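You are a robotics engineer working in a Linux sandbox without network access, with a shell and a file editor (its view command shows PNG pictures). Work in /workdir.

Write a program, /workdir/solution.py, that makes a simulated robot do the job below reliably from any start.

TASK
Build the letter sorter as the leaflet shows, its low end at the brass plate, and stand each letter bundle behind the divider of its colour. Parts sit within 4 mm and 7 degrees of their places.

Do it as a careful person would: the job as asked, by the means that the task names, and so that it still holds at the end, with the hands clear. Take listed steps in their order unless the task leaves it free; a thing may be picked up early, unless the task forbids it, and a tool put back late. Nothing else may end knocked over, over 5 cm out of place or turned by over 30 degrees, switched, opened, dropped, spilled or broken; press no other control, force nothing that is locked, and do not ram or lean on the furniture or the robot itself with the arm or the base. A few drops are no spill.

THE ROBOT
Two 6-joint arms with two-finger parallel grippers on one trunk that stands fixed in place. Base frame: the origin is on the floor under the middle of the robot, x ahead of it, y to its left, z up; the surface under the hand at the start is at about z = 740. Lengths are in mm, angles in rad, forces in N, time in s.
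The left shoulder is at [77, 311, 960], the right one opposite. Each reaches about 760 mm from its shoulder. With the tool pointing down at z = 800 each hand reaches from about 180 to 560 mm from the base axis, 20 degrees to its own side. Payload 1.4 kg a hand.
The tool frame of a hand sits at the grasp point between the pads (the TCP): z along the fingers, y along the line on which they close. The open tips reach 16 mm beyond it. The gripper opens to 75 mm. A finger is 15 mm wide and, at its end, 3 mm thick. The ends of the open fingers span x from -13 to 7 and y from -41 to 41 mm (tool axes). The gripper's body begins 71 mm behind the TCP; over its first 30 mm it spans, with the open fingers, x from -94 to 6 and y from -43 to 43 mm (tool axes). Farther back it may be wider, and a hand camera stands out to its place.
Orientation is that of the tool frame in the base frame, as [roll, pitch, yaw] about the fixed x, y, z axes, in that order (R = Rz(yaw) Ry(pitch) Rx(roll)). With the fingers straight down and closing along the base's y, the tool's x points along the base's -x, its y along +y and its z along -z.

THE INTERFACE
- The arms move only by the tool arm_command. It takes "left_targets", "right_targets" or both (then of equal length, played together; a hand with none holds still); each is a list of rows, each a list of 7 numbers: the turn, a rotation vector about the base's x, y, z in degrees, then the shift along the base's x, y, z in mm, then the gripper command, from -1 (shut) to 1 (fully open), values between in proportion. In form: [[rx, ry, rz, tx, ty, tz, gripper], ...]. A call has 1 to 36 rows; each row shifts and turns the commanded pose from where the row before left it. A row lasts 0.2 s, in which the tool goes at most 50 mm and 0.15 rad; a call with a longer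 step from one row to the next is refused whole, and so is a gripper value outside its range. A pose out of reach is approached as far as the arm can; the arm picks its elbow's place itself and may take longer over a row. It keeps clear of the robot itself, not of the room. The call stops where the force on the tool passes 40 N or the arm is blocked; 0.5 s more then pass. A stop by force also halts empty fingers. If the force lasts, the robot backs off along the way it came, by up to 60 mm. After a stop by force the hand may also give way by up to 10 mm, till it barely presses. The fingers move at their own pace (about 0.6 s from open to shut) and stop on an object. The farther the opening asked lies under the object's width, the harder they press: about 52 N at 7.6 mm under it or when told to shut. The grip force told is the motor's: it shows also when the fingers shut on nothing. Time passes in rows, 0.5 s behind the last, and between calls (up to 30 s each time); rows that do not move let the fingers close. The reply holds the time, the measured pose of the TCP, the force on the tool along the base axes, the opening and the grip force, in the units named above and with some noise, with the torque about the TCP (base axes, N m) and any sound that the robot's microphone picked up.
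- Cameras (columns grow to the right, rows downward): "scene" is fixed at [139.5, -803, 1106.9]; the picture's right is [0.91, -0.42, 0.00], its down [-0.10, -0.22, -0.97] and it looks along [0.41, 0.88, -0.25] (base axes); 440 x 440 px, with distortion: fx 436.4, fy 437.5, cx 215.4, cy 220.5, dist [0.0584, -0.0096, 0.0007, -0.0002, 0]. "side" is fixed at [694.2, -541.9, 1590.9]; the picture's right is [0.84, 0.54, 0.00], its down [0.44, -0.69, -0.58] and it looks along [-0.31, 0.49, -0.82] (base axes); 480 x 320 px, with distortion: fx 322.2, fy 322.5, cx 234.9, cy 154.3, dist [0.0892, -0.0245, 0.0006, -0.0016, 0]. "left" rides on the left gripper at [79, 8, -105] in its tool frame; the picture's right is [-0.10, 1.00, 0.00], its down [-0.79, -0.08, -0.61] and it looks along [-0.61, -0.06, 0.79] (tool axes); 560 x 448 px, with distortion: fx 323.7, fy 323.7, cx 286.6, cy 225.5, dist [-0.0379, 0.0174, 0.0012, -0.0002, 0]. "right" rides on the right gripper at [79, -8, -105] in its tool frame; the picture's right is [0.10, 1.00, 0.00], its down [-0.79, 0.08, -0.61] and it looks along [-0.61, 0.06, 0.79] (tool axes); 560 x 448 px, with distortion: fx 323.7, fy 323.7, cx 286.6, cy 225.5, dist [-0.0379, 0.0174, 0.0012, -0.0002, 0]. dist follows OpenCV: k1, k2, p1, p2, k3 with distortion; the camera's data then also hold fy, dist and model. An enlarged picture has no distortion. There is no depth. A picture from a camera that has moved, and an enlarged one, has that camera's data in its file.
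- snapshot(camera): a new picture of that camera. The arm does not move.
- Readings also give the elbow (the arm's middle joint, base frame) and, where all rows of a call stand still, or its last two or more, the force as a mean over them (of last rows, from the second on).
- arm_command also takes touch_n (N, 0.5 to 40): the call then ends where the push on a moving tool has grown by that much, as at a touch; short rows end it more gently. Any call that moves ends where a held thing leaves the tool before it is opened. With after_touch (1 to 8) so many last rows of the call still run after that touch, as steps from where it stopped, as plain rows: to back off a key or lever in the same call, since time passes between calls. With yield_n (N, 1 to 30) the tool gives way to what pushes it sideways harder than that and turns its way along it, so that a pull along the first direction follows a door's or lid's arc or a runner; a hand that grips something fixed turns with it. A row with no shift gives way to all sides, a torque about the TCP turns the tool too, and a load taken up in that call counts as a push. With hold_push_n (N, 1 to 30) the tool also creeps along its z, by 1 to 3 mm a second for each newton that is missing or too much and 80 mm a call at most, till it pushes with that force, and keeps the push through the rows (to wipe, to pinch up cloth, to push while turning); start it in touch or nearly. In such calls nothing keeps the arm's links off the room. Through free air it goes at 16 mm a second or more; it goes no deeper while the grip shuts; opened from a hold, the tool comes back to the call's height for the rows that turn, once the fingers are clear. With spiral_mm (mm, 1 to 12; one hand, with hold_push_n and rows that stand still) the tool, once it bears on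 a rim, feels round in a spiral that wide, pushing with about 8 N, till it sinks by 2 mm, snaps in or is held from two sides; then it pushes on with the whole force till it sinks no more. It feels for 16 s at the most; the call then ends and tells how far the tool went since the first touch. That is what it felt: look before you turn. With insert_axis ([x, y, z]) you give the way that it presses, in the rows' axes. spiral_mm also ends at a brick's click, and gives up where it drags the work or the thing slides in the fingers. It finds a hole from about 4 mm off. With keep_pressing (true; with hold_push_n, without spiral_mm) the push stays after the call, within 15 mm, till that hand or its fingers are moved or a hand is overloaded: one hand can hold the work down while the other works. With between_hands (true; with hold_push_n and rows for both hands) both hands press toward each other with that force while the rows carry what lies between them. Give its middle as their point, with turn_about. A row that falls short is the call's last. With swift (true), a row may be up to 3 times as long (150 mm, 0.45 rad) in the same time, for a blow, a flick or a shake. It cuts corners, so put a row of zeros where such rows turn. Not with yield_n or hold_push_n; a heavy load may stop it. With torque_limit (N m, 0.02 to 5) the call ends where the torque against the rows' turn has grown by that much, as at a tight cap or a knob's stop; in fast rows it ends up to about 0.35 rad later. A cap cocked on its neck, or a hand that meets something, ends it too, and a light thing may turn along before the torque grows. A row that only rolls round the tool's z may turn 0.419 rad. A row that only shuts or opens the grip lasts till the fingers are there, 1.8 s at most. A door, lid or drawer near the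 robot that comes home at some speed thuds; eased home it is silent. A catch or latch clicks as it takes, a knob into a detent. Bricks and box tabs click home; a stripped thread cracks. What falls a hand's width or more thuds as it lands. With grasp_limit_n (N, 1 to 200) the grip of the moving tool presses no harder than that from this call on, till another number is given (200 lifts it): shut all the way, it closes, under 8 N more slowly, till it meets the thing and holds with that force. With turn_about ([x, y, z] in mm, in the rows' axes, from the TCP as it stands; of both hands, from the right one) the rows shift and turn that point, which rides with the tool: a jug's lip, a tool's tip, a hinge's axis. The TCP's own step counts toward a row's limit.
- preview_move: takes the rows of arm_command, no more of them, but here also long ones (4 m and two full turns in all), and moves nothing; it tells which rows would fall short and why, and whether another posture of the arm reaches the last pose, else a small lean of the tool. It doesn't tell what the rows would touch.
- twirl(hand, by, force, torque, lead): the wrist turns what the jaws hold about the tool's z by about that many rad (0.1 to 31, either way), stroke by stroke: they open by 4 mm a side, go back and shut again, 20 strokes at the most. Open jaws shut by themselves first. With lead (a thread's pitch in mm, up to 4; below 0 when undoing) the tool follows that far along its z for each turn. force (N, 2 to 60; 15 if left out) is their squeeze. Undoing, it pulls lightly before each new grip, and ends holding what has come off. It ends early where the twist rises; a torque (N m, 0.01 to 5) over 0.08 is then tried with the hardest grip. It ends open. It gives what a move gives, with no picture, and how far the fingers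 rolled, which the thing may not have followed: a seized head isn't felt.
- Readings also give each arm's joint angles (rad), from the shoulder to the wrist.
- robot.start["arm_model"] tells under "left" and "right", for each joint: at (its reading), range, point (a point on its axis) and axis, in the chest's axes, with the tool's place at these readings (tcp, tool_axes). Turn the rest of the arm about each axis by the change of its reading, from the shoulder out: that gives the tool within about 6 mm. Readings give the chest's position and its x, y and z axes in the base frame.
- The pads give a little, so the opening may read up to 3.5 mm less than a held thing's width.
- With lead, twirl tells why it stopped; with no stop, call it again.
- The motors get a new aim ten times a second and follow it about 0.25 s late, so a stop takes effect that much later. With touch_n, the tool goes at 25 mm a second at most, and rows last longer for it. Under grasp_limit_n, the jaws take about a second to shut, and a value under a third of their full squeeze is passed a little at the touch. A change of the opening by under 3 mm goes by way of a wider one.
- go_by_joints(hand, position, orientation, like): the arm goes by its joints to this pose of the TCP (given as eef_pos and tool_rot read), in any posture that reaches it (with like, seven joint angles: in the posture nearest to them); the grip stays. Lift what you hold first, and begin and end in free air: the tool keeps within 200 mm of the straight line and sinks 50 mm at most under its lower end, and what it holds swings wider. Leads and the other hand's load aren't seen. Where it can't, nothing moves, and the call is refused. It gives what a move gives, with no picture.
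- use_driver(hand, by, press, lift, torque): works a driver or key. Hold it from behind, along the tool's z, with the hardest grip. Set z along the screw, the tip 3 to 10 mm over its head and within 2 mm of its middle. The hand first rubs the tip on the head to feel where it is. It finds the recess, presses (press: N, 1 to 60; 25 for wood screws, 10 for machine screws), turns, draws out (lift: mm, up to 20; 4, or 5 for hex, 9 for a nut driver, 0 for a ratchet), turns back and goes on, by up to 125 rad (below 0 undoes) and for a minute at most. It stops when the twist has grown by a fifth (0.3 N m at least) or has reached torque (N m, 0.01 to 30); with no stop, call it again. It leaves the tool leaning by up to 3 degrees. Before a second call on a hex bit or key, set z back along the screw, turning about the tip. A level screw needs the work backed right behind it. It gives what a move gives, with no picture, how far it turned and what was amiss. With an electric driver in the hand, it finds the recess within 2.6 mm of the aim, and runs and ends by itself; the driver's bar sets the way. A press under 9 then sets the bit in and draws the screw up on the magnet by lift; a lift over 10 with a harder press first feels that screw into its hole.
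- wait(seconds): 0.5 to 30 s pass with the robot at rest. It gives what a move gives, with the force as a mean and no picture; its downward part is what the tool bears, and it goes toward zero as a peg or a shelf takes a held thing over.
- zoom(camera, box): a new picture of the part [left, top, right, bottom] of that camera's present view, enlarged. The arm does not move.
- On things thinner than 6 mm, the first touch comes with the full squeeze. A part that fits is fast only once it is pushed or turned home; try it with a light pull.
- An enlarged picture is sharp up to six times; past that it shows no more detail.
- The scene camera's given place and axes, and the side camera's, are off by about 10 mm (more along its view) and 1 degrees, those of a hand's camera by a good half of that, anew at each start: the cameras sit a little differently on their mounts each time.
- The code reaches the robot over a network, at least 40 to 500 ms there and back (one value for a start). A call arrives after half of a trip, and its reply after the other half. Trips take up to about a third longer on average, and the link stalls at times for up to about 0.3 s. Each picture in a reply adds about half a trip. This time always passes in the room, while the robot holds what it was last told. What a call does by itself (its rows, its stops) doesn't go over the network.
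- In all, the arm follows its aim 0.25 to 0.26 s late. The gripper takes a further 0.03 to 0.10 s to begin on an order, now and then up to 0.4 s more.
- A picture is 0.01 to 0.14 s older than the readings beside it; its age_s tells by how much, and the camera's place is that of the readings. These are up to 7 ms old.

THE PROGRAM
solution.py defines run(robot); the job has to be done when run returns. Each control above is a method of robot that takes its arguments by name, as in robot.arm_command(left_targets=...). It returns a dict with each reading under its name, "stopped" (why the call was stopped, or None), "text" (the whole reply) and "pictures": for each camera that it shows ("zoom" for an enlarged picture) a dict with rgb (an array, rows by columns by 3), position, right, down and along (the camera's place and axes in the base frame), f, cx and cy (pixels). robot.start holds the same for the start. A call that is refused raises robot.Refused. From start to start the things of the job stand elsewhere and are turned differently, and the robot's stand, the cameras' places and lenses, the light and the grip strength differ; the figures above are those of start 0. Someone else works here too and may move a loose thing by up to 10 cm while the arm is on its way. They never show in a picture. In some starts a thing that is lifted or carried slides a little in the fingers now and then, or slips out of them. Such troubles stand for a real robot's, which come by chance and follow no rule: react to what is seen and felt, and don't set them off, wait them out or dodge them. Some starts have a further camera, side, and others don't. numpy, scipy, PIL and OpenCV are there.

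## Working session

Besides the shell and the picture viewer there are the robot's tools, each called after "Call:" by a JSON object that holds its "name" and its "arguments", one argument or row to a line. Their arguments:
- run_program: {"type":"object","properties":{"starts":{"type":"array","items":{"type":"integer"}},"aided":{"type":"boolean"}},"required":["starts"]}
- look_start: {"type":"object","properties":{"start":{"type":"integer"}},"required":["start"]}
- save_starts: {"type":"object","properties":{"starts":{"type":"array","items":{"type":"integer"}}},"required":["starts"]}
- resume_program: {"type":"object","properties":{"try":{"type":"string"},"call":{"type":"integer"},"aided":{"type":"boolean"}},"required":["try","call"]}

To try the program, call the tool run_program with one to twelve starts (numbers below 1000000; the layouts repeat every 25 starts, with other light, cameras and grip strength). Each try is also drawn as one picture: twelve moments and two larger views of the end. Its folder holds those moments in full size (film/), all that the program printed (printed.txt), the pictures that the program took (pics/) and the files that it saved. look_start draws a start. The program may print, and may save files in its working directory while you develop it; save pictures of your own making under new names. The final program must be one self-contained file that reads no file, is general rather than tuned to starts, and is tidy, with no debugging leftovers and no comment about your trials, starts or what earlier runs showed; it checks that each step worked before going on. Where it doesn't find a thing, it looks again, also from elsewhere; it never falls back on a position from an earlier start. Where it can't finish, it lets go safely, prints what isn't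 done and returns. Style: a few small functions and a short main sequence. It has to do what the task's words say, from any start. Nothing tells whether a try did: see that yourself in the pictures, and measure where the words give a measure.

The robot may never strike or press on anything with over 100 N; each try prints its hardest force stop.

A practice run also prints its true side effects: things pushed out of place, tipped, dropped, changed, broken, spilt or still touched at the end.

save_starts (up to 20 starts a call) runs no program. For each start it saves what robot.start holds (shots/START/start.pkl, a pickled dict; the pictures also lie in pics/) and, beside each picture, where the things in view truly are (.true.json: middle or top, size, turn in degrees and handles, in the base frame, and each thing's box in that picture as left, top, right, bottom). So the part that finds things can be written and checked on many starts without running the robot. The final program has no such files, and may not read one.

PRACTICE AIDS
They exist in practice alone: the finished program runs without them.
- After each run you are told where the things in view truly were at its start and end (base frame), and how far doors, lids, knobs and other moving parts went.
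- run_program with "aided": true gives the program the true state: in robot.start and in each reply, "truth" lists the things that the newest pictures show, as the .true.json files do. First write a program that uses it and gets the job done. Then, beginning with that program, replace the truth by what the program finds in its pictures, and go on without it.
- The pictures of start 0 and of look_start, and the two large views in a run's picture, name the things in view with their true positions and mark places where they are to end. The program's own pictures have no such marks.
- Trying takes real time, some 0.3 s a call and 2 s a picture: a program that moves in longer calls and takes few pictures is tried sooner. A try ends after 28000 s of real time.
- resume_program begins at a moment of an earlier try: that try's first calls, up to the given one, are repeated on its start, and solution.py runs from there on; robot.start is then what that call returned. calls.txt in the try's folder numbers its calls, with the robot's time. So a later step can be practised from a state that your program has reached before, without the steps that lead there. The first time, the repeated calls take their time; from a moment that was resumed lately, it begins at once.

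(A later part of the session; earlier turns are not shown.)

```bash
cd /workdir; cat src/g_handle.py; cat src/i_job.py
```

```text
# ---------------------------------------------------------------- handling things

def home_in(hand, goal, look, tolerance, out=Z):
    """Moves to the pose that goal() gives and looks, until the fingertips or the foot of the part are there.

    It always arrives from above, so that the joints' friction acts as it will on the way down.
    """
    for attempt in range(7):
        hand.go(shifted(goal(), max(10, (hand.T - goal())[:3, 3] @ out) * out), goal(), pace=15)
        look()
        points = apply(hand.hold, hand.part.corners[::2]) if hand.part else [(-15, 0, 16), (15, 0, 16)]
        off = apply(hand.T, points) - apply(hand.eased(goal()), points)
        if norm(off - .6 * np.outer(off @ out, out), axis=1).max() < tolerance + attempt / 8:
            return
    raise Trouble(f'the {hand.name} hand does not settle where it should')


def approach(hand, scene, thing, grip):
    """Has the other hand make way, and moves to above the grip on a thing."""
    other = scene.other(hand)
    if other.side * other.T[1, 3] < 100 or thing.base not in scene.holders:
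        stand_back(other, scene)
    hand.opening = thing.opening()
    hand.travel(thing.T @ grip, scene.headroom())


def eye_on(hand, scene, thing, spread=(3, 3, 3, 10, 10, 10)):
    """Measures with the hand's camera where a thing is: with its base if it has one, or else by itself."""
    if thing.base or thing in scene.bases:
        sight(hand, scene, thing.base or thing)
    else:
        view, solids = hand.look(), scene.things + [scene.other(hand)]
        if abs(unit(apply(inv(thing.T), view.T[:3, 3]) - thing.middle)[1]) < .2:
            spread = (1, .05, 1, .1, 8, .1)  # seen edge on, it tells little of where it is within its own plane
        thing.share = best_fit([view], [thing], solids, (thing, thing.T, spread, None), (6, 4), (18, 6, 4), (50, 12, 4))
    if thing.share < .35:
        raise Lost(thing) if thing in scene.bases else Missing(thing)


def take(hand, scene, thing, grip, out=Z):
    """Comes to a thing from the direction out, and closes on it at the grip. Returns its pose in the tool frame."""
    eye_on(hand, scene, thing)
    width, clear = thing.width(grip), ((apply(thing.T, thing.corners) - (thing.T @ grip)[:3, 3]) @ out).max() + 28
    for up in [clear] + [20] * int(clear > 65):
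        home_in(hand, lambda: shifted(thing.T @ grip, up * out), lambda: eye_on(hand, scene, thing),
                np.clip((hand.opening - width) / 6, .7, 2.5), out)
    hand.go(thing.T @ grip, pace=8)
    off = own_step(thing.T @ grip, hand.T) * (0, 1, 0, 1, 0, 1)
    tilted = 40 * np.sqrt(1 - min(1, abs(grip[:3, 1]).max()) ** 2)  # a slant grip shuts only as the thing is lifted
    if not -2.8 < hand.grip(0) + 1 - width < 2.8 + tilted or abs(off[5]) > 12:
        let_go(hand, thing, out)
        raise Trouble(f'the grip on the {thing.name} has failed')
    return inv(grip @ pose(off[3:], off[:3]))


def let_go(hand, thing, out=Z):
    """Opens the hand and draws it back."""
    hand.part = None
    hand.grip(np.clip(hand.width + 5, thing.release, 75))
    hand.go(shifted(hand.T, (thing.depth + 40) * out))


def drag(hand, scene, base, goal):
    """Takes the base that the hand has hold of to the goal, in short pulls between which the hand eases its weight off."""
    start, target, hold = hand.T, goal @ inv(base.T) @ hand.T, inv(hand.T) @ base.T
    for _ in range(int(norm(step_to(start, target)[3:]) / 25) + 8):
        step = step_to(hand.T, target)
        length = norm(step[2:5] * (2, 1, 1))
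        if length < 5:
            return
        step[2:5] *= min(1, 25 / length)
        step[5] = min(0, step[5]) + max(0, hand.force[2]) / 3
        hand.follow([stepped(hand.T, step)], pace=6)
        scene.move(base, stepped(start, step_to(start, hand.T) * FLAT) @ hold)


def slide(scene, base, step):
    """Drags a base over the table by the step, and looks where it has got to."""
    hand, thing, grip = best_handle(scene, base, step)
    approach(hand, scene, thing, grip)
    take(hand, scene, thing, grip)
    start = base.T
    with suppress(Trouble):
        drag(hand, scene, base, stepped(start, step))
    try:
        hand.relax()
        let_go(hand, thing)
        sight(hand, scene, base)
    except Lost:
        find_again(scene, base)
    finally:
        base.dragged += (base.T - start)[:3, 3]


def close_up(observer, scene, part):
    """A fitted view of the plinth, enlarged on it and on the part."""
    focus = np.concatenate([apply(thing.T, thing.corners) for thing in (scene.plinth, part)])
    return sight(observer, scene, scene.plinth, focus)


def watch(hand, scene):
    """Measures the part in the hand against the plinth, with the other hand's camera and with the hand's own."""
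    part, plinth = hand.part, scene.plinth
    side, own = close_up(scene.other(hand), scene, part), hand.look()
    movers = [side, own, part] + scene.group(plinth)[1:]
    start, trials = [mover.T for mover in movers], []
    for radii, slid in (((), 0), ((6, 4), 0), ((18, 6, 4), 0), ((50, 12, 4), 0), ((70, 16, 4), 1)):
        place_all(movers, start)
        fit([side], [part], scene.things + [hand], [(part, part.T, (3, 4 + 6 * slid, 3, 12, 12, 12), None)], radii)
        if slid:
            lock(hand, own, scene, plinth)
        else:
            own.T = part.T @ inv(hand.hold) @ hand.mount
        side.riders = side.riders[:1] + [(hand.shape, inv(side.T) @ own.T @ inv(hand.mount))]
        beliefs = [(side, side.T, LOOSE_VIEW, None), (own, own.T, LOOSE_VIEW, None),
                   (part, inv(own.T) @ part.T, (.7, 2, .7, 4, 1, 4), own)] + standing(scene, plinth)
        share = fit([side, own], scene.group(plinth) + [part], scene.things, beliefs, (12, 5, 4))
        trials.append(((share + part.share) / 2 * credible(hand, own), [mover.T for mover in movers]))
        side.riders = side.riders[:1]
        if trials[-1][0] > .87:
            break
    share, poses = max(trials, key=lambda trial: trial[0])
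    place_all(movers, poses if share > FOUND else start)
    if share <= FOUND:
        raise Trouble(f'the {part.name} is not seen in the hand')
    hand.hold = inv(own.T @ inv(hand.mount)) @ part.T
    hand.seen_from(own)


def in_place(scene, part, aside, above):
    """Whether the corners of a part's foot lie no farther aside of and above their places, and it stands upright."""
    goal = scene.plinth.T @ part.place
    off = apply(part.T, part.corners[::2]) - apply(goal, part.corners[::2])
    return norm(off[:, :2], axis=1).max() < aside and abs(off[:, 2]).max() < above and near(part.T, goal, 9, 6.5)


def put(hand, scene):
    """Carries the part in the hand to its place on the plinth, seats it and lets go."""
    part, plinth = hand.part, scene.plinth
    # A rail wedges when its far end rubs on the groove's end. After a miss, the aim goes a little to either side.
    aside = pose((.6 * np.sign(inv(hand.hold)[0, 3]) * (part.kind == 'rail'), (0, .8, -.8)[scene.troubles % 3], 0))

    def above(up):
        return shifted(plinth.T @ part.place @ aside @ inv(hand.hold), up * Z)

    if not near(hand.T, above(25), 15, 15):
        hand.travel(above(0), scene.headroom())
    watch(hand, scene)
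    if not near(hand.eased(above(0)), above(0), 60, 12):
        raise Trouble(f'the place of the {part.name} is out of reach')
    for up, tolerance in part.hovers:
        home_in(hand, lambda: above(up), lambda: watch(hand, scene), tolerance)
    hand.go(above(-3), pace=5)
    watch(hand, scene)
    if not in_place(scene, part, 3.2 if part.kind == 'bundle' else 5.5, 11.5):  # boards drop home by themselves
        raise Trouble(f'the {part.name} has not gone in')
    part.base, part.seat = plinth, part.place
    let_go(hand, part)


def put_back(hand, scene):
    """Stands the part in the hand in its slot again."""
    part, holder = hand.part, scene.holder_of(hand.part)
    seats = [part.slot, part.slot @ pose(turn=180 * Z)]
    seat = max(seats, key=lambda seat: hand.reach(holder.T @ seat @ inv(hand.hold)))

    def above(up):
        return shifted(holder.T @ seat @ inv(hand.hold), up * Z)

    stand_back(scene.other(hand), scene)
    hand.travel(above(0), scene.headroom())
    sight(hand, scene, holder)
    home_in(hand, lambda: above(28), lambda: sight(hand, scene, holder), 1.4)
    hand.go(above(-1), pace=5)
    part.base, part.seat, part.fallen = holder, seat, False
    let_go(hand, part)


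def lay_down(hand, scene):
    """Lowers the part in the hand onto the freest spot of the table and lets go."""
    part, spots = hand.part, np.mgrid[scene.front + 70:560:20, -500:501:20, TABLE + 10:TABLE + 11].reshape(3, -1).T
    low = hand.raised(pose(turn=hand.posture(hand.T)[1][0] * Z) @ DOWN, TABLE)
    tools = np.array([shifted(low, (spot - apply(low @ hand.hold, part.middle)) * (1, 1, 0)) for spot in spots])
    best = np.argmax(np.minimum(clearance(spots, solids_of(scene.bases)), 120) + 3 * spare_reach(hand, tools))
    with suppress(Trouble):
        hand.travel(tools[best], scene.headroom())
        hand.go(tools[best], pace=6)
    let_go(hand, part)


# ---------------------------------------------------------------- the job

def arrange(scene, part):
    """Slides the plinth and the part's holder as far as it takes to have both in reach."""
    for _ in range(5):
        settled = scene.arranged is not None and near(scene.arranged, scene.plinth.T, 30, 10)
        if not settled and (step := plinth_slide(scene)) is not None:
            slide(scene, scene.plinth, step)
        elif part.base in scene.holders and (step := holder_slide(scene, part)) is not None:
            slide(scene, part.base, step)
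            scene.arranged = None
        else:
            break
    scene.arranged = scene.plinth.T


def build(scene, part):
    """Puts a part in, from its holder or from wherever an earlier attempt has left it, and checks it."""
    if part.fallen:
        retrieve(scene, part)
    elif scene.troubles == 5 and scene.hand_with(part):
        put_back(scene.hand_with(part), scene)
    hand, plinth = scene.hand_for(part), scene.plinth
    observer = scene.other(hand)
    arrange(scene, part)
    if not hand.part:
        grip, part.place = best_way(scene, part)
        hand.hold = inv(grip)
        approach(hand, scene, part, grip)
    observer.opening, place = 75, plinth.T @ part.place
    observer.travel(lookout(observer, scene, place, place @ inv(hand.hold)), scene.headroom())
    if not hand.part:
        hand.hold = take(hand, scene, part, grip)
        hand.part, part.base = part, None
        hand.go(shifted(hand.T, 25 * Z), pace=6)
    sight(observer, scene, plinth)
    put(hand, scene)
    close_up(observer, scene, part)
    if part.share < .3 or not in_place(scene, part, 4, 3.5):
        raise Trouble(f'the {part.name} has not stayed in its place')


def recover(scene, trouble):
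    """Finds out how things stand after a trouble."""
    for hand in scene.hands:
        if (part := hand.part) and hand.width < 1:
            part.T = shifted(part.T, Z * (TABLE - apply(part.T, part.corners)[:, 2].min()))
            part.fallen, hand.part = True, None
    if isinstance(trouble, Missing) and not scene.hand_with(trouble.part):
        trouble.part.fallen, trouble.part.base = True, None
    scene.arranged = None
    if isinstance(trouble, Lost):
        find_again(scene, trouble.base)


def persist(task, scene, *arguments):
    """Does a task, and after a trouble takes stock and tries again."""
    last = None
    for scene.troubles in range(12):
        try:
            if last:
                recover(scene, last)
            return task(scene, *arguments)
        except Trouble as trouble:
            print(f'Trouble: {trouble}.')
            last = trouble
    raise last


def misplaced(scene):
    """The parts that neither hand's camera shows in their places."""
    doubtful = scene.parts
    for hand in scene.hands:
        stand_back(scene.other(hand), scene)
        place = scene.plinth.T @ doubtful[-1].place
        hand.opening = 75
        hand.travel(lookout(hand, scene, place, scene.other(hand).T), scene.headroom())
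        sight(hand, scene, scene.plinth)
        close_up(hand, scene, doubtful[-1])
        doubtful = [part for part in doubtful if part.share < .25 or not in_place(scene, part, 5, 5)]
        if not doubtful:
            break
    return doubtful


def withdraw(scene):
    """Sets down what the hands still hold, and takes them clear of the work."""
    for hand in scene.hands:
        with suppress(Trouble):
            if hand.part and hand.width > 1 and not hand.part.fallen:
                put_back(hand, scene)
        with suppress(Trouble):
            if hand.part and hand.width > 1:
                lay_down(hand, scene)
        with suppress(Trouble):
            hand.part = None
            stand_back(hand, scene)


def run(robot):
    scene = Scene(robot)
    undone = list(scene.parts)
    try:
        persist(survey, scene)
        for part in scene.parts:
            persist(build, scene, part)
            undone.remove(part)
        undone = persist(misplaced, scene)
    except Exception as trouble:  # whatever it was, the hands must still let go
        print(f'Giving up: {trouble}.')
    withdraw(scene)
    print('Not in place: ' + ', '.join(part.name for part in undone) + '.' if undone else 'The sorter is built and filled.')
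```

```bash
cd /workdir; cat src/h_fetch.py; cat dev/drops2.py; cat dev/dbg.py
```

```text
# ---------------------------------------------------------------- fetching a part that has fallen

PUSHING_WIDTH = 10


def unexplained(view, scene, part):
    """For a view's coarse cells: the depth of what is known to be there, and how much better each stuff would suit."""
    (maps, rays), eye = view.coarse(), view.T[:3, 3]
    known = [thing for thing in scene.things if thing is not part]
    solids = solids_of(known) + [scene.table()] + [(shape, view.T @ T) for shape, T in view.riders]
    depths = np.array([first_hit(eye, rays, [solid]) for solid in solids])
    stuffs = [np.unique(thing.shape.samples[:, 12]).astype(int) for thing in known] + [[STUFF.index('table')]] * 2
    expected = np.array([maps[own].max(0) for own in stuffs])[depths.argmin(0), np.arange(len(rays))]
    gains = maps - np.where(np.isfinite(depths.min(0)), expected, 1)
    gains[:, -1] = 0
    return depths.min(0), gains


def colour_merit(views, scene, part):
    """A measure of how much of the unexplained colour a part would account for, by its turns and its middle's places."""
    clues, spots = [(view, *unexplained(view, scene, part)) for view in views], part.shape.spots

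    def merit(turns, places):
        R, total = turns.as_matrix().swapaxes(1, 2), 0
        points, normals = (spots[:, :3] - part.middle) @ R + places[:, None], spots[:, 3:6] @ R
        for view, depth, gains in clues:
            cells, away = view.cells(points), (points - view.T[:3, 3]) @ view.T[:3, 2]
            area = (normals * (view.T[:3, 3] - points)).sum(-1).clip(0) / away ** 3
            total += (gains[spots[:, 6].astype(int), cells] * area * (away < depth[cells] + 4)).sum(1)
        return total
    return merit


def likely_rests(views, scene, part):
    """Poses of a part, flat or aslant and near where it was, that suit the colours in the views."""
    merit, random, count = colour_merit(views, scene, part), scene.random, 4000

    def lowest(turns):
        return TABLE - ((part.corners - part.middle) @ turns.as_matrix()[:, 2].T).min(0)

    for flat, T in product((True, False, False), (part.T, scene.holder_of(part).T @ part.slot)):
        angles = random.random((count, 3)) * 360
        angles[:, :2] = (0, 90) if flat else angles[:, :2]
        turns = Rotation.from_euler('yxz', angles, degrees=True)
        heights = lowest(turns) + random.choice([0, 10, 24, 24, 100 * random.random()], count)
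        places = np.c_[apply(T, part.middle)[:2] + random.normal(0, 70, (count, 2)), heights]
        for spread in (16, 12, 9, 7, 5, 4, 3, 2):
            best = np.argsort(-merit(turns, places))[:60].repeat(20)
            wobble = random.normal(0, spread, (2, len(best), 3))
            turns = Rotation.from_rotvec(wobble[0] * (Z if flat else .7), degrees=True) * turns[best]
            places = places[best] + wobble[1]
            places[:, 2] = np.maximum(places[:, 2], lowest(turns))
        best = merit(turns, places).argmax()
        for flip in (0 * Z, 180 * X, 180 * Y, 180 * Z):
            yield pose(places[best], turns[best].as_rotvec(degrees=True)) @ pose(turn=flip) @ pose(-part.middle)


def lettering(view, scene, part):
    """How much more lettering the view shows in the upper half of a bundle's band than in the lower."""
    z, x = np.mgrid[9:82:2, -32:33:2]
    face = np.full(x.shape, 12 * np.sign(apply(inv(part.T), view.T[:3, 3])[1]))
    points = apply(part.T, np.stack([x, face, z], -1))
    free = ~view.hidden(points.reshape(-1, 3), solids_of(scene.things)).reshape(x.shape)
    roughness = abs(np.gradient(np.log(view.colours(view.project(points)).sum(-1) + 12), axis=1))
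    return ((roughness - .03) * free * np.sign(z - 45)).sum()


def make_out(views, scene, part):
    """Finds how a fallen part lies: the pose, resting on something, at which the views show most of its edges."""
    holder, trials = scene.holder_of(part), [(0, part.T)]
    others = solids_of(other for other in scene.parts if other is not part)
    around = others + solids_of(scene.bases) + [scene.table()]
    toppled = [holder.T @ part.slot @ pose((0, aside, 15 + abs(tilt) / 30), tilt * X)
               for aside in (-20, 0, 20) for tilt in (-90, -50, -20, 20, 50, 90)]
    for T in [holder.T @ part.slot, scene.plinth.T @ part.place, *toppled, *likely_rests(views, scene, part)]:
        part.T = T
        share = best_fit(views, [part], scene.things, (part, T, (6, 6, 6, 12, 12, 12), None), (30, 10, 4), (8, 4))
        shown = sum(len(visible_edges(view, part.shape, part.T, solids_of(scene.things))) for view in views)
        points = apply(part.T, part.shape.points())
        possible = clearance(points, around).min() < 6 < np.median(clearance(points, others)) + 3
        trials.append(((share - .5) * shown * possible, part.T))
    evidence, found = max(trials, key=lambda trial: trial[0])
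    part.T = found if evidence > 15 else trials[0][1]
    if evidence <= 15:
        raise Trouble(f'the {part.name} cannot be found')
    if part.kind == 'bundle' and sum(lettering(view, scene, part) for view in views) < 0:
        part.T = part.T @ pose(part.size[2] * Z, 180 * Y)
    for (base, seat), turn in product(((holder, part.slot), (scene.plinth, part.place)), (0, 180)):
        if near(part.T, base.T @ seat @ pose(turn=turn * Z), 8, 7):
            part.base, part.seat = base, seat @ pose(turn=turn * Z)


def locate(scene, part):
    """Looks from three places for a part that has fallen, and notes how it lies."""
    spot, views = np.r_[apply(part.T, part.middle)[:2], TABLE + 40], []
    hand, bases = scene.hands[int(spot[1] < 0)], sorted(scene.bases, key=lambda base: norm(base.T[:3, 3] - spot))
    eyes = np.mgrid[100:spot[0] - 20:40, -250:251:50, 1040:1101:30].reshape(3, -1).T + spot[1] * Y
    poses = np.array([hand.aimed(eye, spot) for eye in eyes])
    cost = scene.shuffled(norm(eyes - spot, axis=1) + 20 * np.maximum(0, 10 - hand.reach(poses)), 40)
    stand_back(scene.other(hand), scene)
    hand.opening = 75
    for _ in range(3):
        hand.travel(poses[cost.argmin()], scene.headroom())
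        cost += 2 * np.maximum(0, 220 - norm(eyes - eyes[cost.argmin()], axis=1))
        if not views:
            with suppress(Lost):
                sight(hand, scene, bases[1])
            views.append(sight(hand, scene, bases[0]))
        elif lock(hand, view := hand.look(), scene, bases[0]) > SEEN:
            views.append(view)
            hand.seen_from(view)
    make_out(views, scene, part)


def rim_grips(part, depth):
    """Grips from all round a part's rim, and their awkwardness."""
    samples, solid, rows = part.shape.samples, [(part.shape, np.eye(4))], []
    for x, _, z, *_, out_x, _, out_z in samples[(samples[:, 10] > .9) & (abs(samples[:, 7]) < .1)][::4, :9]:
        for lean, way in product(range(-40, 41, 20), (0, 180)):
            grip = pose((x, 0, z), Y * bearing((-out_z, -out_x))) @ pose(depth * Z, lean * Y) @ pose(turn=way * Z)
            if clearance(apply(grip, [(-9, 0, 5), (12, 0, 5), (0, 0, 18)]), solid).max() < 0:
                rows.append((grip, abs(lean) / 20 + norm(grip[:3, 3] - part.middle) / 25))
    (grips, cost), aloft = columns(rows), pose(2 * TABLE * Z)
    free = room_for_hand(aloft @ grips, part.wide, [(part.shape, aloft)])
    return grips[free], cost[free]


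def loose_grips(part):
    """Rim grips, deep or shallow and aslant, and pinches across the edges of a board: each with its slant and cost."""
    rows = [(grip, np.eye(4), cost) for grip, cost in zip(*rim_grips(part, part.depth))]
    for (grip, cost), slant in product(zip(*rim_grips(part, 2)), (0, -22, 22)):
        rows.append((grip, pose(7 * Z, slant * X) @ pose(-7 * Z), cost + 6 + abs(slant) / 2))
    for (spot, turn), side, way in product(PINCHES.get(part.kind, ()), (-90, 90), (0, 180)):
        rows.append((pose(spot, side * X) @ pose(turn=(turn + way) * Z) @ pose((1, 0, -9.5)), np.eye(4), 14))
    return columns(rows)


def gap_on_the_way(tool, opening, solids):
    """How near the hand comes to the solids on its way in along the fingers."""
    hand, way = hand_shape(opening, camera=True), [tool @ pose(-back * Z) for back in (0, 30, 70, 110)]
    gap = clearance(np.concatenate([apply(T, hand.points()) for T in way]), solids).min()
    points = np.concatenate([apply(T, shape.points()) for shape, T in solids])
    return min(gap, clearance(points, [(hand, T) for T in way]).min()) if gap > 0 else gap


def with_room(merits, gap, ample):
    """The merits of the better choices, less what each lacks of an ample gap. Those with hardly any gap drop out."""
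    rated = np.full(len(merits), -np.inf)
    for index in np.argsort(-merits)[:500]:
        if merits[index] > max(rated.max() - 4, -70) and (share := min(1, gap(index) / ample)) > .3:
            rated[index] = merits[index] - 20 * (1 - share)
    return rated


def best_places(hand, scene, part, grips):
    """For each grip on a part: the pose on the plinth that the hand can best give it, and the reach in hand there."""
    places, fits = room_on_plinth(scene, part, grips)
    reach = np.where(fits, spare_reach(hand, scene.plinth.T @ places[:, None] @ grips), -200)
    return places[reach.argmax(0)], reach.max(0)


def best_fetch(scene, part):
    """The merit, the hand, the grip, its slant and the opening with which a fallen part is best picked up."""
    (grips, slants, cost), solids = loose_grips(part), solids_of(scene.things) + [scene.table()]
    tools, pinch = part.T @ grips @ slants, abs(grips[:, 1, 1]) < .5
    openings = np.where(pinch, PINCH_WIDTH.get(part.kind, 0) + (4 if part.kind == 'divider' else 12), part.wide)
    cost = scene.shuffled(cost + 12 * tools[:, 2, 2], 3)
    merits = np.array([spare_reach(hand, tools, tools @ pose(-80 * Z)) - cost
                       + 12 * (best_places(hand, scene, part, grips)[1] > 0) for hand in scene.hands])
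    rated = with_room(merits.max(0), lambda i: gap_on_the_way(tools[i] @ pose(-13 * Z * pinch[i]), openings[i], solids), 4)
    best = rated.argmax()
    return rated[best], scene.hands[merits[:, best].argmax()], grips[best], slants[best], openings[best]


def pushes(scene, part):
    """Ways to push a flat bundle till it juts out from what it lies on: merit, hand, grip in its frame, and shift."""
    start, middle = part.T, apply(part.T, part.middle)
    around = solids_of(thing for thing in scene.things if thing is not part) + [scene.table()]
    for axis in (X, -X, Z, -Z):
        way, half = unit(start[:3, :3] @ axis * (1, 1, 0)), abs(part.size @ axis) / 2
        lengths = np.arange(10, 250, 4)
        length = lengths[np.argmax(clearance(middle - 16 * Z + np.outer(lengths + half - 32, way), around) > 0)]
        path = apply(start, part.shape.points()) + 5 * Z + np.linspace(0, length, 8)[:, None, None] * way
        if clearance(path, around).min() > 0:
            part.T = shifted(start, way * length)
            merit, part.T = best_fetch(scene, part)[0] - length / 10, start
            for hand, (turn, flank) in product(scene.hands, ((180, 8), (90, 10), (-90, 10), (0, 17))):
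                tool = pose(middle - way * (half + flank + 10) + 13 * Z, (bearing(way) + turn) * Z) @ DOWN
                tools = [tool, shifted(tool, way * (length + 10))]
                if min(gap_on_the_way(T, PUSHING_WIDTH, around) for T in tools) > 3:
                    yield merit + spare_reach(hand, *tools), hand, inv(start) @ tool, way * length


def push_out(scene, part):
    """Pushes a bundle that lies too flat to be gripped to where a finger can get under it."""
    ways = [way for way in pushes(scene, part) if way[0] > -100] if part.kind == 'bundle' else []
    if not ways:
        raise Trouble(f'the {part.name} lies where it cannot be gripped')
    _, hand, grip, shift = max(ways, key=lambda way: way[0])
    stand_back(scene.other(hand), scene)
    hand.opening = PUSHING_WIDTH
    hand.travel(part.T @ grip, scene.headroom())
    eye_on(hand, scene, part)
    home_in(hand, lambda: shifted(part.T @ grip, 40 * Z), lambda: eye_on(hand, scene, part), 2.5)
    tool = part.T @ grip
    hand.go(tool, shifted(tool, shift + 10 * unit(shift)), shifted(tool, shift), shifted(tool, shift + 40 * Z), pace=7)
    part.T = shifted(part.T, shift)


def take_loose(hand, scene, part, grip, opening):
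    """Takes a part that stands in no base, after a look at it from aside."""
    tool, hand.opening = part.T @ grip, opening
    away = 2 * unit(tool[:3, 3] - apply(scene.other(hand).T, -120 * Z)) + (0, hand.side, 1)
    hand.travel(tool @ pose((0, 80 * np.sign(away @ tool[:3, 1]), -100)), scene.headroom())
    eye_on(hand, scene, part, (4, 4, 4, 14, 14, 14))
    hand.travel(part.T @ grip @ pose(-80 * Z), scene.headroom())
    out = -(part.T @ grip)[:3, 2]
    try:
        hand.hold = take(hand, scene, part, grip, out)
    except Trouble:
        hand.go(shifted(hand.T, 40 * out))
        raise
    hand.part = part


def check_hold(hand, scene):
    """Looks how the part sits in the hand; it may have swung about the line on which the fingers close."""
    part = hand.part
    swing = abs(hand.hold[1, :3])
    eye_on(hand, scene, part, (*(2 + 10 * swing), 6, 6, 6))
    hand.hold = inv(hand.T) @ part.T


def meeting(giver, scene, part):
    """The pose in the air in which a part is best handed over, and the grip by which the other hand takes it."""
    taker, (grips, cost), count = scene.other(giver), rim_grips(part, part.depth), 20000
    holding = [(hand_shape(giver.width, camera=True), inv(giver.hold))]
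    worth = np.maximum(best_places(taker, scene, part, grips)[1], -40) - scene.shuffled(cost, 5)
    worth = with_room(worth, lambda i: gap_on_the_way(grips[i], part.wide, holding), 70)
    poses, trials = np.tile(np.eye(4), (count, 1, 1)), []
    poses[:, :3, :3] = Rotation.from_quat(scene.random.normal(size=(count, 4))).as_matrix()
    poses[:, :3, 3] = scene.random.uniform((250, -100, 60), (480, 100, 180), (count, 3)) + scene.headroom() * Z
    for best in np.argsort(-worth)[:12]:
        given, taken = poses @ inv(giver.hold), poses @ grips[best]
        outline = np.r_[apply(inv(giver.hold), giver.outline()), apply(grips[best], HAND_CORNERS)]
        too_low = (poses[:, 2, :3] @ outline.T).min(1) + poses[:, 2, 3] < scene.headroom()
        between_wrists = ((given - taken) @ (-44, 0, -166, 1))[:, 1] * giver.side
        merit = spare_reach(giver, given, given @ pose(-70 * Z)) + spare_reach(taker, taken, taken @ pose(-100 * Z)) + worth[best]
        merit += np.minimum(between_wrists, 350) / 10 - 15 * (given + taken)[:, 2, 2] - 500 * too_low
        trials.append((merit.max(), poses[merit.argmax()], grips[best]))
    merit, T, grip = max(trials, key=lambda trial: trial[0])
    if merit == -np.inf:
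        raise Trouble(f'the {part.name} leaves no room for the other hand')
    return T, grip


def hand_over(giver, scene, part):
    """Passes a part to the other hand."""
    taker = scene.other(giver)
    stand_back(taker, scene)
    T, grip = meeting(giver, scene, part)
    giver.travel(T @ inv(giver.hold), scene.headroom())
    check_hold(giver, scene)
    take_loose(taker, scene, part, grip, part.wide)
    let_go(giver, part, -giver.T[:3, 2])
    stand_back(giver, scene)


def fetch(scene, part):
    """Finds a fallen part, and picks it up unless it stands in a base."""
    for _ in range(3):
        locate(scene, part)
        if part.base:
            return
        merit, hand, grip, slant, opening = best_fetch(scene, part)
        if merit > -np.inf:
            stand_back(scene.other(hand), scene)
            take_loose(hand, scene, part, grip @ slant, opening)
            hand.hold = slant @ hand.hold
            return
        push_out(scene, part)
    raise Trouble(f'the {part.name} lies where it cannot be gripped')


def retrieve(scene, part):
    """Gets hold of a fallen part, and passes it from hand to hand till it is held so that it can go in."""
    if not scene.hand_with(part):
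        fetch(scene, part)
    for _ in range(3):
        if hand := scene.hand_with(part):
            hand.go(hand.raised(hand.T, scene.headroom()), pace=8)
            check_hold(hand, scene)
            (place,), (reach,) = best_places(hand, scene, part, inv(hand.hold)[None])
            if reach < -30:
                hand_over(hand, scene, part)
                continue
            part.place = place
        part.fallen = False
        return
    raise Trouble(f'the {part.name} is not held so that it can go in')
# ---- practice drops at a random row of the carry
_D = SimpleNamespace(done=set(), rng=None, which=None)
_command0 = Hand.command
def _command(hand, steps):
    sc = _S.scene
    if hand.part and not hand.part.fallen and len(steps) > 11 and hand.opening == 0:
        if _D.rng is None:
            _D.rng = np.random.default_rng(int(abs(sc.plinth.T[0, 3] * 1e4)))
            _D.which = [int(_D.rng.integers(0, 5))] * 1 + [2 + int(_D.rng.integers(0, 5)), 7 + int(_D.rng.integers(0, 4)), 7 + int(_D.rng.integers(0, 4))]
            _D.which = _D.which[int(_D.which[0] > 1):]
        i = sc.parts.index(hand.part)
        if i in _D.which and i not in _D.done:
            _D.done.add(i); k = int(_D.rng.integers(4, len(steps) - 1)); steps = list(steps)
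            op = [0] * k + [hand.width + 10] * 2
            rows = [[*map(float, s), o / 37.5 - 1] for s, o in zip(steps, op)]
            hand.note(hand.robot.arm_command(**{hand.name + '_targets': rows}))
            for s in steps[:k + 2]: hand.aim = stepped(hand.aim, s)
            hand.grip(0); print('PRACTICE DROP', _S.n, hand.part.name, 'row', k, 'of', len(steps)); L('PRACTICE DROP', hand.part.name)
            raise Trouble('dropped')
    return _command0(hand, steps)
Hand.command = _command
# ---- development only
import time as _t, pickle as _pk, traceback as _tb
np.set_printoptions(precision=1, suppress=True, linewidth=200, legacy='1.25')
def heading(T): return bearing(T[:, 0])
_log = open('log.txt', 'w')
_S = SimpleNamespace(n=0, t=0, truth={}, scene=None, depth=0, ov=0, last=None, shares=[])
def L(*a): print('%3d %4.0f' % (_S.n, _S.t), ' ' * _S.depth, ' '.join(' '.join(map(str, a)).split()).replace('[ ', '[').replace(' ]', ']').replace('-0. ', '0 ').replace('. ', ' ').replace('.]', ']'), file=_log, flush=True)
class Spy:
    def __init__(s, r):
        s.r = r; s.start = r.start; s.Refused = r.Refused; s.keep(r.start)
    def keep(s, rep):
        tr = rep.get('truth')
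        if tr:
            tr = tr['things'] if isinstance(tr, dict) and 'things' in tr else tr
            _S.truth = tr
    def __getattr__(s, k):
        f = getattr(s.r, k)
        def g(**kw):
            rep = f(**kw); _S.n += 1; _S.t = rep.get('t', _S.t); s.keep(rep); _S.last = rep
            if rep.get('stopped') and 'left the tool' in rep['stopped']: print('DROP', _S.n, [(h.part.name, h.T[:3, 3].round()) for h in _S.scene.hands if h.part], rep['stopped'][:18])
            if rep.get('stopped'): L('STOPPED', rep['stopped'], rep['text'][:200].replace('\n', ' | '))
            if k == 'arm_command':
                for line in rep['text'].split('\n'):
                    if 'out of reach' in line: L('TEXT', line[:300], [np.round(v, 2).tolist() for kk, v in rep.items() if 'joint angles' in kk])
                for line in rep['text'].split('\n'):
                    if 'sound' in line.lower() or 'heard' in line.lower(): L('SOUND', line[:200])
            return rep
        return g
def overlay(view, things, solids, k=2):
    im = cv2.resize(np.clip(view.rgb[..., ::-1], 0, 255).astype(np.uint8), None, fx=k, fy=k, interpolation=cv2.INTER_CUBIC)
    for t in things:
        s = visible_edges(view, t.shape, t.T, [(o.shape, o.T) for o in solids])
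        if not len(s): continue
        off, st, g, w = edge_candidates(view, s, 4)
        ok = ((abs(off) < 1.3) & (st > .15)).any(1)
        for u, o in zip((view.project(s[:, :3]) + .5) * k - .5, ok): cv2.circle(im, tuple(np.round(u * 4).astype(int)), 4, (0, 255, 0) if o else (255, 0, 255), -1, 8, 2)
    return im
def true_T(thing):
    name = {'plinth': 'sorter plinth', 'first rail': 'stepped rail', 'second rail': 'stepped rail'}.get(thing.name, thing.name.replace(' bundle', ' letter bundle'))
    c = [t for t in _S.truth if t['name'] == name]
    if not c: return None
    t = min(c, key=lambda t: norm(np.array(t['centre']) - apply(thing.T, Z * t['size'][2] / 2)))
    return t
def rel_err(part):
    "estimate minus truth of the part's middle, in the plinth's frame"
    pl = _S.scene.plinth; a, b = true_T(part), true_T(pl)
    if not a or not b: return ''
    P = on_table(*b['centre'][:2], b['yaw'])
    tr = apply(inv(P), a['centre']); es = apply(inv(pl.T) @ part.T, Z * a['size'][2] / 2)
    return 'err %s yaw %.1f tilt %s' % (es - tr, (heading(inv(pl.T) @ part.T) - a['yaw'] + b['yaw'] + 90) % 180 - 90, a['tilt'])
def base_err(base):
    a = true_T(base)
    if not a: return ''
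    return 'err %s %.1f' % (base.T[:2, 3] - a['centre'][:2], (heading(base.T) - a['yaw'] + 180) % 360 - 180)
def wrap(name, before=None, after=None, owner=None):
    f = getattr(owner, name) if owner else globals()[name]
    def g(*a, **k):
        if before: L(name, before(*a, **k))
        _S.depth += bool(before)
        try: r = f(*a, **k)
        except Trouble as e:
            L('!!', name, e); raise
        finally: _S.depth -= bool(before)
        if after:
            o = after(r, *a, **k)
            if o is not None: L(name, o)
        return r
    setattr(owner, name, g) if owner else globals().__setitem__(name, g)
_fits = []
def _fit_after(r, views, things, solids, beliefs, radii):
    _fits.append((r, views, things, solids)); del _fits[:-6]
def _save(tag, views, things, solids):
    for i, v in enumerate(views):
        cv2.imwrite('ov_%03d_%s%d.jpg' % (_S.n, tag, i), overlay(v, things, solids, 1.5), [1, 88])
def _dump(tag, **k):
    sc = _S.scene
    _pk.dump(dict(T={t.name: t.T for t in sc.things}, base={t.name: t.base and t.base.name for t in sc.things}, seat={t.name: t.seat for t in sc.things}, truth=_S.truth,
                  place={t.name: t.place for t in sc.things}, fallen={t.name: t.fallen for t in sc.things}, dragged={t.name: t.dragged for t in sc.things}, front=sc.front, arranged=sc.arranged,
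                  hands={h.name: dict(opening=h.opening, given_mount=h.given_mount, lens={k: v for k, v in h.lens.items() if k != 'rgb'}, T=h.T, read=h.read, mount=h.mount, balance=h.balance, width=h.width, hold=h.hold, part=h.part and h.part.name) for h in sc.hands}, **k),
             open('st_%03d_%s.pkl' % (_S.n, tag), 'wb'))
def _sight_after(v, hand, scene, base, *a, **k):
    if v is None: return '%s %s None' % (hand.name, base.name)
    _save('s', [v], scene.group(base), scene.things + [scene.other(hand)]); _dump('s', view=v.T)
    return '%s %s %.2f (%s) e %s %s' % (hand.name[0], base.name[:6], _S.share, ' '.join('%d' % (10 * t.share) for t in scene.group(base)), hand.error, base_err(base))
def _watch_after(res, hand, scene, *a, **k):
    r, views, things, solids = _fits[-1]; part = hand.part or things[-1]
    _save('w', views, things, solids); _dump('w', views=[v.T for v in views])
    off = own_step(scene.plinth.T @ part.place, part.T)
    f = _S.last.get(hand.name + '_ft_force')
    return '%.2f %.2f off %s hold %s %s' % (part.share, r, off, own_step(_S.hold0, hand.hold), rel_err(part))
def _take_after(r, hand, scene, thing, grip, *a, **k):
    _S.hold0 = inv(grip)
    return 'width %.1f off %s' % (hand.width, own_step(thing.T @ grip, hand.T))
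def _follow_after(r, hand, poses, *a, **k):
    return '%s %d -> %s lag %s F %s' % (hand.name[0], len(poses), hand.T[:3, 3], step_to(hand.read, hand.aim), np.array(_S.last[hand.name + '_ft_force']).round())
wrap('fit', after=_fit_after)
wrap('lock', after=lambda r, *a, **k: (setattr(_S, 'share', r), _S.shares.append(r))[0])
wrap('calibrate', after=lambda r, h: '%s %s %s' % (h.name, r, own_step(h.given_mount, h.mount)))
wrap('search', after=lambda r, h, v, sc, b, *a: (_save('f', [v], sc.group(b), sc.things), '%s %s %s %s %s' % (b.name, r, b.T[:2, 3], round(heading(b.T)), base_err(b)) + ' shares ' + ' '.join('%.2f' % x for x in _S.shares[-6:]))[1])
_sight0 = sight
def sight(hand, scene, base, *a, **k):
    try: return _sight0(hand, scene, base, *a, **k)
    except Lost:
        v = _fits[-1][1][0]; _save('x', [v], scene.group(base), scene.things); _dump('x', view=hand.T @ hand.mount); L('lost %.2f' % _S.share, base_err(base)); raise
wrap('sight', after=_sight_after)
wrap('watch', after=_watch_after)
wrap('table_front', after=lambda r, *a: r)
wrap('face_brass_plate', before=lambda sc: '', after=lambda r, sc: base_err(sc.plinth))
wrap('take', before=lambda h, sc, t, g, *a, **k: '%s %s x %d lean %d' % (h.name, t.name, g[0, 3], np.degrees(np.arcsin(-g[2, 0]))), after=_take_after)
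wrap('slide', before=lambda sc, b, s: '%s %s' % (b.name, s), after=lambda r, sc, b, s: 'dragged %s' % b.dragged)
wrap('square_up', after=lambda r, sc: '%s %s %s' % (sc.hands[0].error, sc.hands[1].error, base_err(sc.plinth)))
wrap('plinth_slide', after=lambda r, sc: str(r))
def persist(task, scene, *a, _p=persist):
    try: return _p(task, scene, *a)
    except Trouble: raise
    except Exception: L(_tb.format_exc()); raise
wrap('recover', before=lambda *a: '')
def _gd(g): return 'at %s z %s y %s' % (g[:3, 3], (10 * g[:3, 2]).round(), (10 * g[:3, 1]).round())
def _abs_err(part):
    t = true_T(part)
    return 'mid %s y %s z %s' % (apply(part.T, part.corners.mean(0)), 10 * part.T[:3, 1], 10 * part.T[:3, 2]) + (' true %s tilt %s' % (t['centre'], t['tilt']) if t else '')
wrap('make_out', before=lambda v, sc, p: (_dump('M', views=[x.T for x in v], part=p.name), _pk.dump([(x.rgb.astype(np.float16), x.f, x.centre, x.T, x.riders and (x.riders[0][0].boxes, x.riders[0][1])) for x in v], open('views_%03d.pkl' % _S.n, 'wb')), len(v))[2], after=lambda r, v, sc, p: (_save('m', v, [p], sc.things), _dump('m', views=[x.T for x in v]), '%s %s' % (p.base and p.base.name, _abs_err(p)))[2])
wrap('best_fetch', after=lambda r, sc, p: '%.0f %s %s slant %.1f open %s world %s %s' % (r[0], r[1].name, _gd(r[2]), r[3][1, 2], r[4], _gd(p.T @ r[2] @ r[3]), r[1].posture(p.T @ r[2] @ r[3])[1].round()))
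wrap('meeting', after=lambda r, g, sc, p: '%s giver %s taker %s' % (_gd(r[1]), g.posture(r[0] @ inv(g.hold))[1].round(), sc.other(g).posture(r[0] @ r[1])[1].round()))
wrap('check_hold', after=lambda r, h, sc: '%s' % own_step(_S.hold0, h.hold))
for _n in ('locate', 'hand_over', 'take_loose', 'retrieve', 'push_out', 'put_back', 'lay_down', 'misplaced'): wrap(_n, before=lambda *a: '')
_eye0 = eye_on
def eye_on(hand, scene, thing, *a):
    T = thing.T
    try: _eye0(hand, scene, thing, *a)
    finally:
        if not thing.base and thing not in scene.bases:
            v = _fits[-1][1][0]; _save('e', [v], [thing], scene.things + [scene.other(hand)]); _dump('e', view=v.T)
            L('eye_on %s %.2f moved %s %s' % (hand.name[0], thing.share, own_step(T, thing.T), _abs_err(thing)))
wrap('put', before=lambda h, *a: h.part.name)
wrap('let_go', before=lambda h, *a: '')
wrap('build', before=lambda sc, p: p.name)
wrap('follow', after=_follow_after, owner=Hand)
wrap('grip', after=lambda r, h, o: '%s %s -> %.1f' % (h.name[0], o, r), owner=Hand)
wrap('__init__', after=lambda r, sc, *a: setattr(_S, 'scene', sc), owner=Scene)
_run = run
def run(robot):
    t0 = _t.process_time()
    try: _run(Spy(robot))
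    except Exception: print(_tb.format_exc()[-60:]); L(_tb.format_exc())
    print('calls', _S.n, 't', _S.t, 'cpu %d' % (_t.process_time() - t0))
```

```bash
cd /workdir/runs; for s in 103; do echo == $s; grep -v -e ' follow ' -e ' sight ' -e ' grip ' 029_start$s/log.txt | cut -c1-220 | sed -n '/PRACTICE DROP/,$p' | head -50; done
```

```text
== 103
113  241    PRACTICE DROP black divider
113  241    !! put dropped
113  241   !! build dropped
113  241  recover
113  241  build black divider
113  241   retrieve
113  241    locate
116  251     lost 0.00 err [3.6 -11.7] -0.6
121  262     make_out 3
121  262     make_out board holder mid [438.6 263.9 794] y [9.2 3.9 -0.7] z [0.7 0.2 10] true [438.0, 276.0, 794.0] tilt 4
121  262  recover
121  262  build black divider
121  262  recover
121  262  build black divider
121  262  recover
121  262  build black divider
121  262  recover
121  262  build black divider
121  262  recover
121  262  build black divider
121  262  recover
121  262  build black divider
121  262  recover
121  262  build black divider
121  262  recover
121  262  build black divider
121  262  recover
121  262  build black divider
121  262  recover
121  262  build black divider
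```

```bash
cd /workdir/runs; for s in 109 118 119; do echo == $s; grep -v -e ' follow ' -e ' sight ' -e ' grip ' 029_start$s/log.txt | cut -c1-330 | tail -42 | head -34; done
```

```text
== 109
435 1049    hand_over
436 1054     meeting at [56 0 76] z [0 0 -10] y [0 -10 -0] giver [-30 -114 -58 28] taker [22 -60 63 25]
438 1060     eye_on l 0.78 moved [0.1 0 0.4 0 0.3 -0] mid [268.8 -58 1125.9] y [9.9 -0.7 -1] z [-0.5 -9.7 2.2] true [262.0, -30.0, 1125.0] tilt 77
438 1060     check_hold [0.7 0.3 0.1 1.4 0 -0.2]
438 1060     take_loose
439 1065      TEXT right hand out of reach, approached as far as the arm can: row 21 (row 21: joint 4 at its end (1 is at the shoulder); short by 9.0 mm and 0.105 rad) [[0.52, -0.25, 0.0, 2.49, -1.09, 0.56, 0.5], [-0.22, -0.44, 0.0, 1.89, 1.52, 0.56, -1.46]]
440 1067      !! take_loose the right arm has come to the end of its reach
440 1067     !! hand_over the right arm has come to the end of its reach
440 1067    !! retrieve the right arm has come to the end of its reach
440 1067   !! build the right arm has come to the end of its reach
440 1067  recover
440 1067  build blue bundle
440 1067   retrieve
442 1068    eye_on l 0.80 moved [0.1 0 0.1 0 0.3 -0] mid [268.7 -57.9 1125.5] y [9.9 -0.7 -1] z [-0.5 -9.7 2.2] true [262.0, -30.0, 1125.0] tilt 77
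442 1068    check_hold [0.7 0.3 0.1 1.4 -0.1 -0.4]
442 1068    hand_over
443 1073     meeting at [56 0 76] z [0 0 -10] y [0 -10 -0] giver [-17 -106 -58 13] taker [25 -49 74 46]
445 1078     eye_on l 0.77 moved [0 0 0 0 0.5 -0] mid [331 7.7 1083] y [9.8 2 0.1] z [1.9 -9.8 1.1] true [325.0, 36.0, 1084.0] tilt 84
445 1078     check_hold [0.8 0.4 0.1 1.2 0 -1]
445 1078     take_loose
447 1086      TEXT right hand out of reach, approached as far as the arm can: row 6 (row 6: joint 4, 6 at its end (1 is at the shoulder); short by 7.0 mm and 0.105 rad) [[0.3, -0.35, 0.0, 2.56, -0.83, 0.56, 0.19], [-0.06, -0.14, 0.0, 1.83, 1.52, 0.4, -2.02]]
448 1087      !! take_loose the right arm has come to the end of its reach
448 1087     !! hand_over the right arm has come to the end of its reach
448 1087    !! retrieve the right arm has come to the end of its reach
448 1087   !! build the right arm has come to the end of its reach
448 1087  recover
448 1087  build blue bundle
448 1087   retrieve
450 1088    eye_on l 0.62 moved [-0.1 0 0.1 0 0.6 -0] mid [331 8.3 1083.4] y [9.8 2 0.1] z [1.9 -9.8 1] true [325.0, 36.0, 1084.0] tilt 84
450 1088    check_hold [0.7 0.5 0.1 0.9 0 -1.7]
450 1088    hand_over
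451 1094     meeting at [56 0 76] z [0 0 -10] y [0 -10 -0] giver [-15 -104 -60 95] taker [32 -63 68 -51]
453 1102     eye_on l 0.78 moved [0 0 -0.1 0 -0.7 -0] mid [261.9 11.2 1087.3] y [0.5 0.9 -9.9] z [2 -9.8 -0.8] true [258.0, 37.0, 1084.0] tilt 95
453 1102     check_hold [0.7 0.5 -0.1 0.9 0.2 -2.1]
== 118
321  760    watch 0.89 0.86 off [-0.5 0.2 -0.1 -0.7 -0.3 67.4] hold [0.6 -0.8 0.2 0.8 0.9 2.9] err [-0.3 0.2 -0.6] yaw -0.1 tilt 1
324  764    watch 0.92 0.87 off [0.1 -0.1 0 -0.2 -1.1 44.8] hold [0.4 -0.8 0.2 0.8 0.6 3.3] err [-0.1 0.9 -0.2] yaw -0.0 tilt 0
325  767    TEXT right hand out of reach, approached as far as the arm can: row 2 (row 2: the arm would meet the robot's body; short by 4.0 mm and 0.0 rad) [[-0.15, -0.41, 0.0, 2.02, 1.33, 0.96, -1.23], [1.35, 0.42, 0.0, 2.1, 0.35, 2.23, -1.93]]
326  768    !! put the right arm has come to the end of its reach
326  768   !! build the right arm has come to the end of its reach
326  768  recover
326  768  build green divider
326  768   plinth_slide None
328  779   put green divider
331  784    watch 0.60 0.84 off [0.2 0.1 -0.2 -0.3 -3.1 177.7] hold [0.6 -0.7 0.2 0.7 1 2.6] err [0.2 0.9 -0.3] yaw -0.2 tilt 0
334  795    watch 0.80 0.86 off [-0.4 0 -0.2 -1 1.6 67.2] hold [0.3 -1 0.2 1 0.4 3.5] err [0.1 0 0.2] yaw -0.2 tilt 1
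337  803    watch 0.92 0.92 off [0.4 -0.1 -0.2 -1.7 0.8 44.6] hold [0.4 -0.9 0.2 0.9 0.5 3.4] err [-0.6 0.5 -0.4] yaw -0.2 tilt 0
340  806    watch 0.92 0.92 off [-0.2 0.1 -0.2 -0.5 0.7 44.7] hold [0.4 -0.9 0.2 0.9 0.5 3.4] err [-0.3 0 -0.3] yaw -0.2 tilt 1
341  810    TEXT right hand out of reach, approached as far as the arm can: row 2 (row 2: the arm would meet the robot's body; short by 4.0 mm and 0.0 rad) [[0.02, -0.59, 0.0, 1.97, 1.4, 1.12, -0.85], [1.35, 0.41, 0.0, 2.1, 0.35, 2.24, -1.93]]
342  811    !! put the right arm has come to the end of its reach
342  811   !! build the right arm has come to the end of its reach
342  811  recover
342  811  build green divider
342  811   plinth_slide None
344  822   put green divider
347  827    watch 0.96 0.89 off [-0.1 0.1 -0.1 4.1 -6.3 178.7] hold [0.4 -0.9 0.1 1 0.7 3.2] err [0.7 0 0.7] yaw -0.1 tilt 1
350  834    watch 0.89 0.89 off [-0.3 -0.2 0.2 -0.6 2.6 67.2] hold [0.2 -1 0.2 1 0.3 3.4] err [0.3 -0.1 0.2] yaw 0.2 tilt 1
353  838    watch 0.95 0.89 off [0.1 -0.2 -0.2 -1.2 1.8 43.4] hold [0.2 -1 0.2 1.1 0.2 3.6] err [-0.2 0.7 0.4] yaw -0.2 tilt 0
356  842    watch 0.95 0.90 off [0 0 -0.1 -0.3 1.4 44.9] hold [0.2 -1 0.2 1.1 0.2 3.6] err [-0.2 0.6 -0.1] yaw -0.1 tilt 0
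357  845    TEXT right hand out of reach, approached as far as the arm can: row 1 (row 1: the arm would meet the robot's body; short by 3.0 mm and 0.0 rad) [[-0.13, -0.2, 0.0, 2.01, 1.23, 0.9, -1.36], [1.35, 0.41, 0.0, 2.1, 0.36, 2.24, -1.93]]
358  846    !! put the right arm has come to the end of its reach
358  846   !! build the right arm has come to the end of its reach
358  846  recover
358  846  build green divider
358  846   plinth_slide None
360  856   put green divider
363  860    watch 0.95 0.87 off [0.1 -0.1 -0.1 5.2 -5 178.6] hold [0.2 -1 0.1 1.1 0.3 3.3] err [0.6 0.2 0.6] yaw -0.1 tilt 0
366  866    watch 0.95 0.89 off [-0.3 0.2 -0.1 0.3 1.1 65.9] hold [0 -1 0.2 1.1 -0.2 3.9] err [0.5 -0.5 0.9] yaw -0.1 tilt 0
369  870    watch 0.97 0.88 off [0.3 -0.1 -0.2 -0.9 -0.2 44.3] hold [0 -1 0.2 1.1 -0.1 3.7] err [0.2 -0.3 0.3] yaw -0.2 tilt 0
== 119
320  998    best_fetch 1 right at [-60 0 90] z [3 0 -9] y [0 10 0] slant 0.4 open 22.0 world at [345.2 77.7 768.9] z [9 1 -4] y [-4 -1 -9] [72 -43 -54 50]
321 1032    take_loose
323 1038     eye_on r 0.46 moved [-6.1 0.7 -0.6 -25.8 -22.4 -19] mid [414 98.5 782.8] y [1 -0.2 -10] z [-9.7 2.2 -1] true [381.0, 109.0, 765.0] tilt 90
324 1042     take right red divider x -59 lean 19
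325 1042      eye_on r 0.56 moved [0.6 1.4 0.9 -5.3 7.3 6.7] mid [407.3 95.7 775.4] y [0.8 -0.4 -10] z [-9.7 2.5 -0.9] true [381.0, 109.0, 765.0] tilt 90
326 1046      TEXT right hand out of reach, approached as far as the arm can: row 13 (row 13: the arm would meet the robot's body; short by 10.0 mm and 0.0 rad) [[-0.05, -0.06, 0.0, 1.55, 1.4, 1.52, 0.04], [1.48, 0.56, 0.0, 2.08, 0.01, 2.74, -0.58]]
327 1047      !! take the right arm has come to the end of its reach
328 1049     !! take_loose the right arm has come to the end of its reach
328 1049    !! retrieve the right arm has come to the end of its reach
328 1049   !! build the right arm has come to the end of its reach
328 1049  recover
328 1049  build red divider
328 1049   retrieve
328 1049    locate
336 1072     make_out 3
336 1072     make_out None mid [402.3 129 765.4] y [0.1 0.2 10] z [-9.8 2.1 0] true [381.0, 109.0, 765.0] tilt 90
336 1072    best_fetch 13 right at [68 0 90] z [-3 0 -9] y [0 -10 -0] slant 0.4 open 22.0 world at [345.4 72 769.7] z [9 1 -4] y [-4 -1 -9] [72 -43 -54 50]
337 1104    take_loose
339 1109     eye_on r 0.53 moved [5.7 -1.1 -1.1 29 21.4 -16.4] mid [412.7 98.3 782.8] y [-0.9 0.3 10] z [-9.7 2.3 -1] true [381.0, 109.0, 765.0] tilt 90
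340 1113     take right red divider x 67 lean 20
341 1113      eye_on r 0.56 moved [-0.2 -1.1 0.8 4.3 -7.9 4.6] mid [408.3 95.8 774.8] y [-0.9 0.4 10] z [-9.6 2.5 -0.9] true [381.0, 109.0, 765.0] tilt 90
342 1117      TEXT right hand out of reach, approached as far as the arm can: row 12 (row 12: the arm would meet the robot's body; short by 6.0 mm and 0.0 rad) [[-0.05, -0.07, 0.0, 1.55, 1.41, 1.51, 0.04], [1.48, 0.54, 0.0, 2.1, 0.01, 2.75, -0.58]]
343 1119      !! take the right arm has come to the end of its reach
344 1121     !! take_loose the right arm has come to the end of its reach
344 1121    !! retrieve the right arm has come to the end of its reach
344 1121   !! build the right arm has come to the end of its reach
344 1121  recover
344 1121  build red divider
344 1121   retrieve
344 1121    locate
352 1145     make_out 3
352 1145     make_out None mid [408.9 128.9 765.3] y [-0.1 -0.1 -10] z [-9.8 2.1 0.1] true [381.0, 109.0, 765.0] tilt 90
352 1145    best_fetch -19 right at [-60 0 90] z [3 0 -9] y [0 10 0] slant 0.4 open 22.0 world at [353.9 79.4 769.2] z [9 1 -4] y [-4 -1 -9] [71 -44 -53 51]
353 1177    take_loose
```

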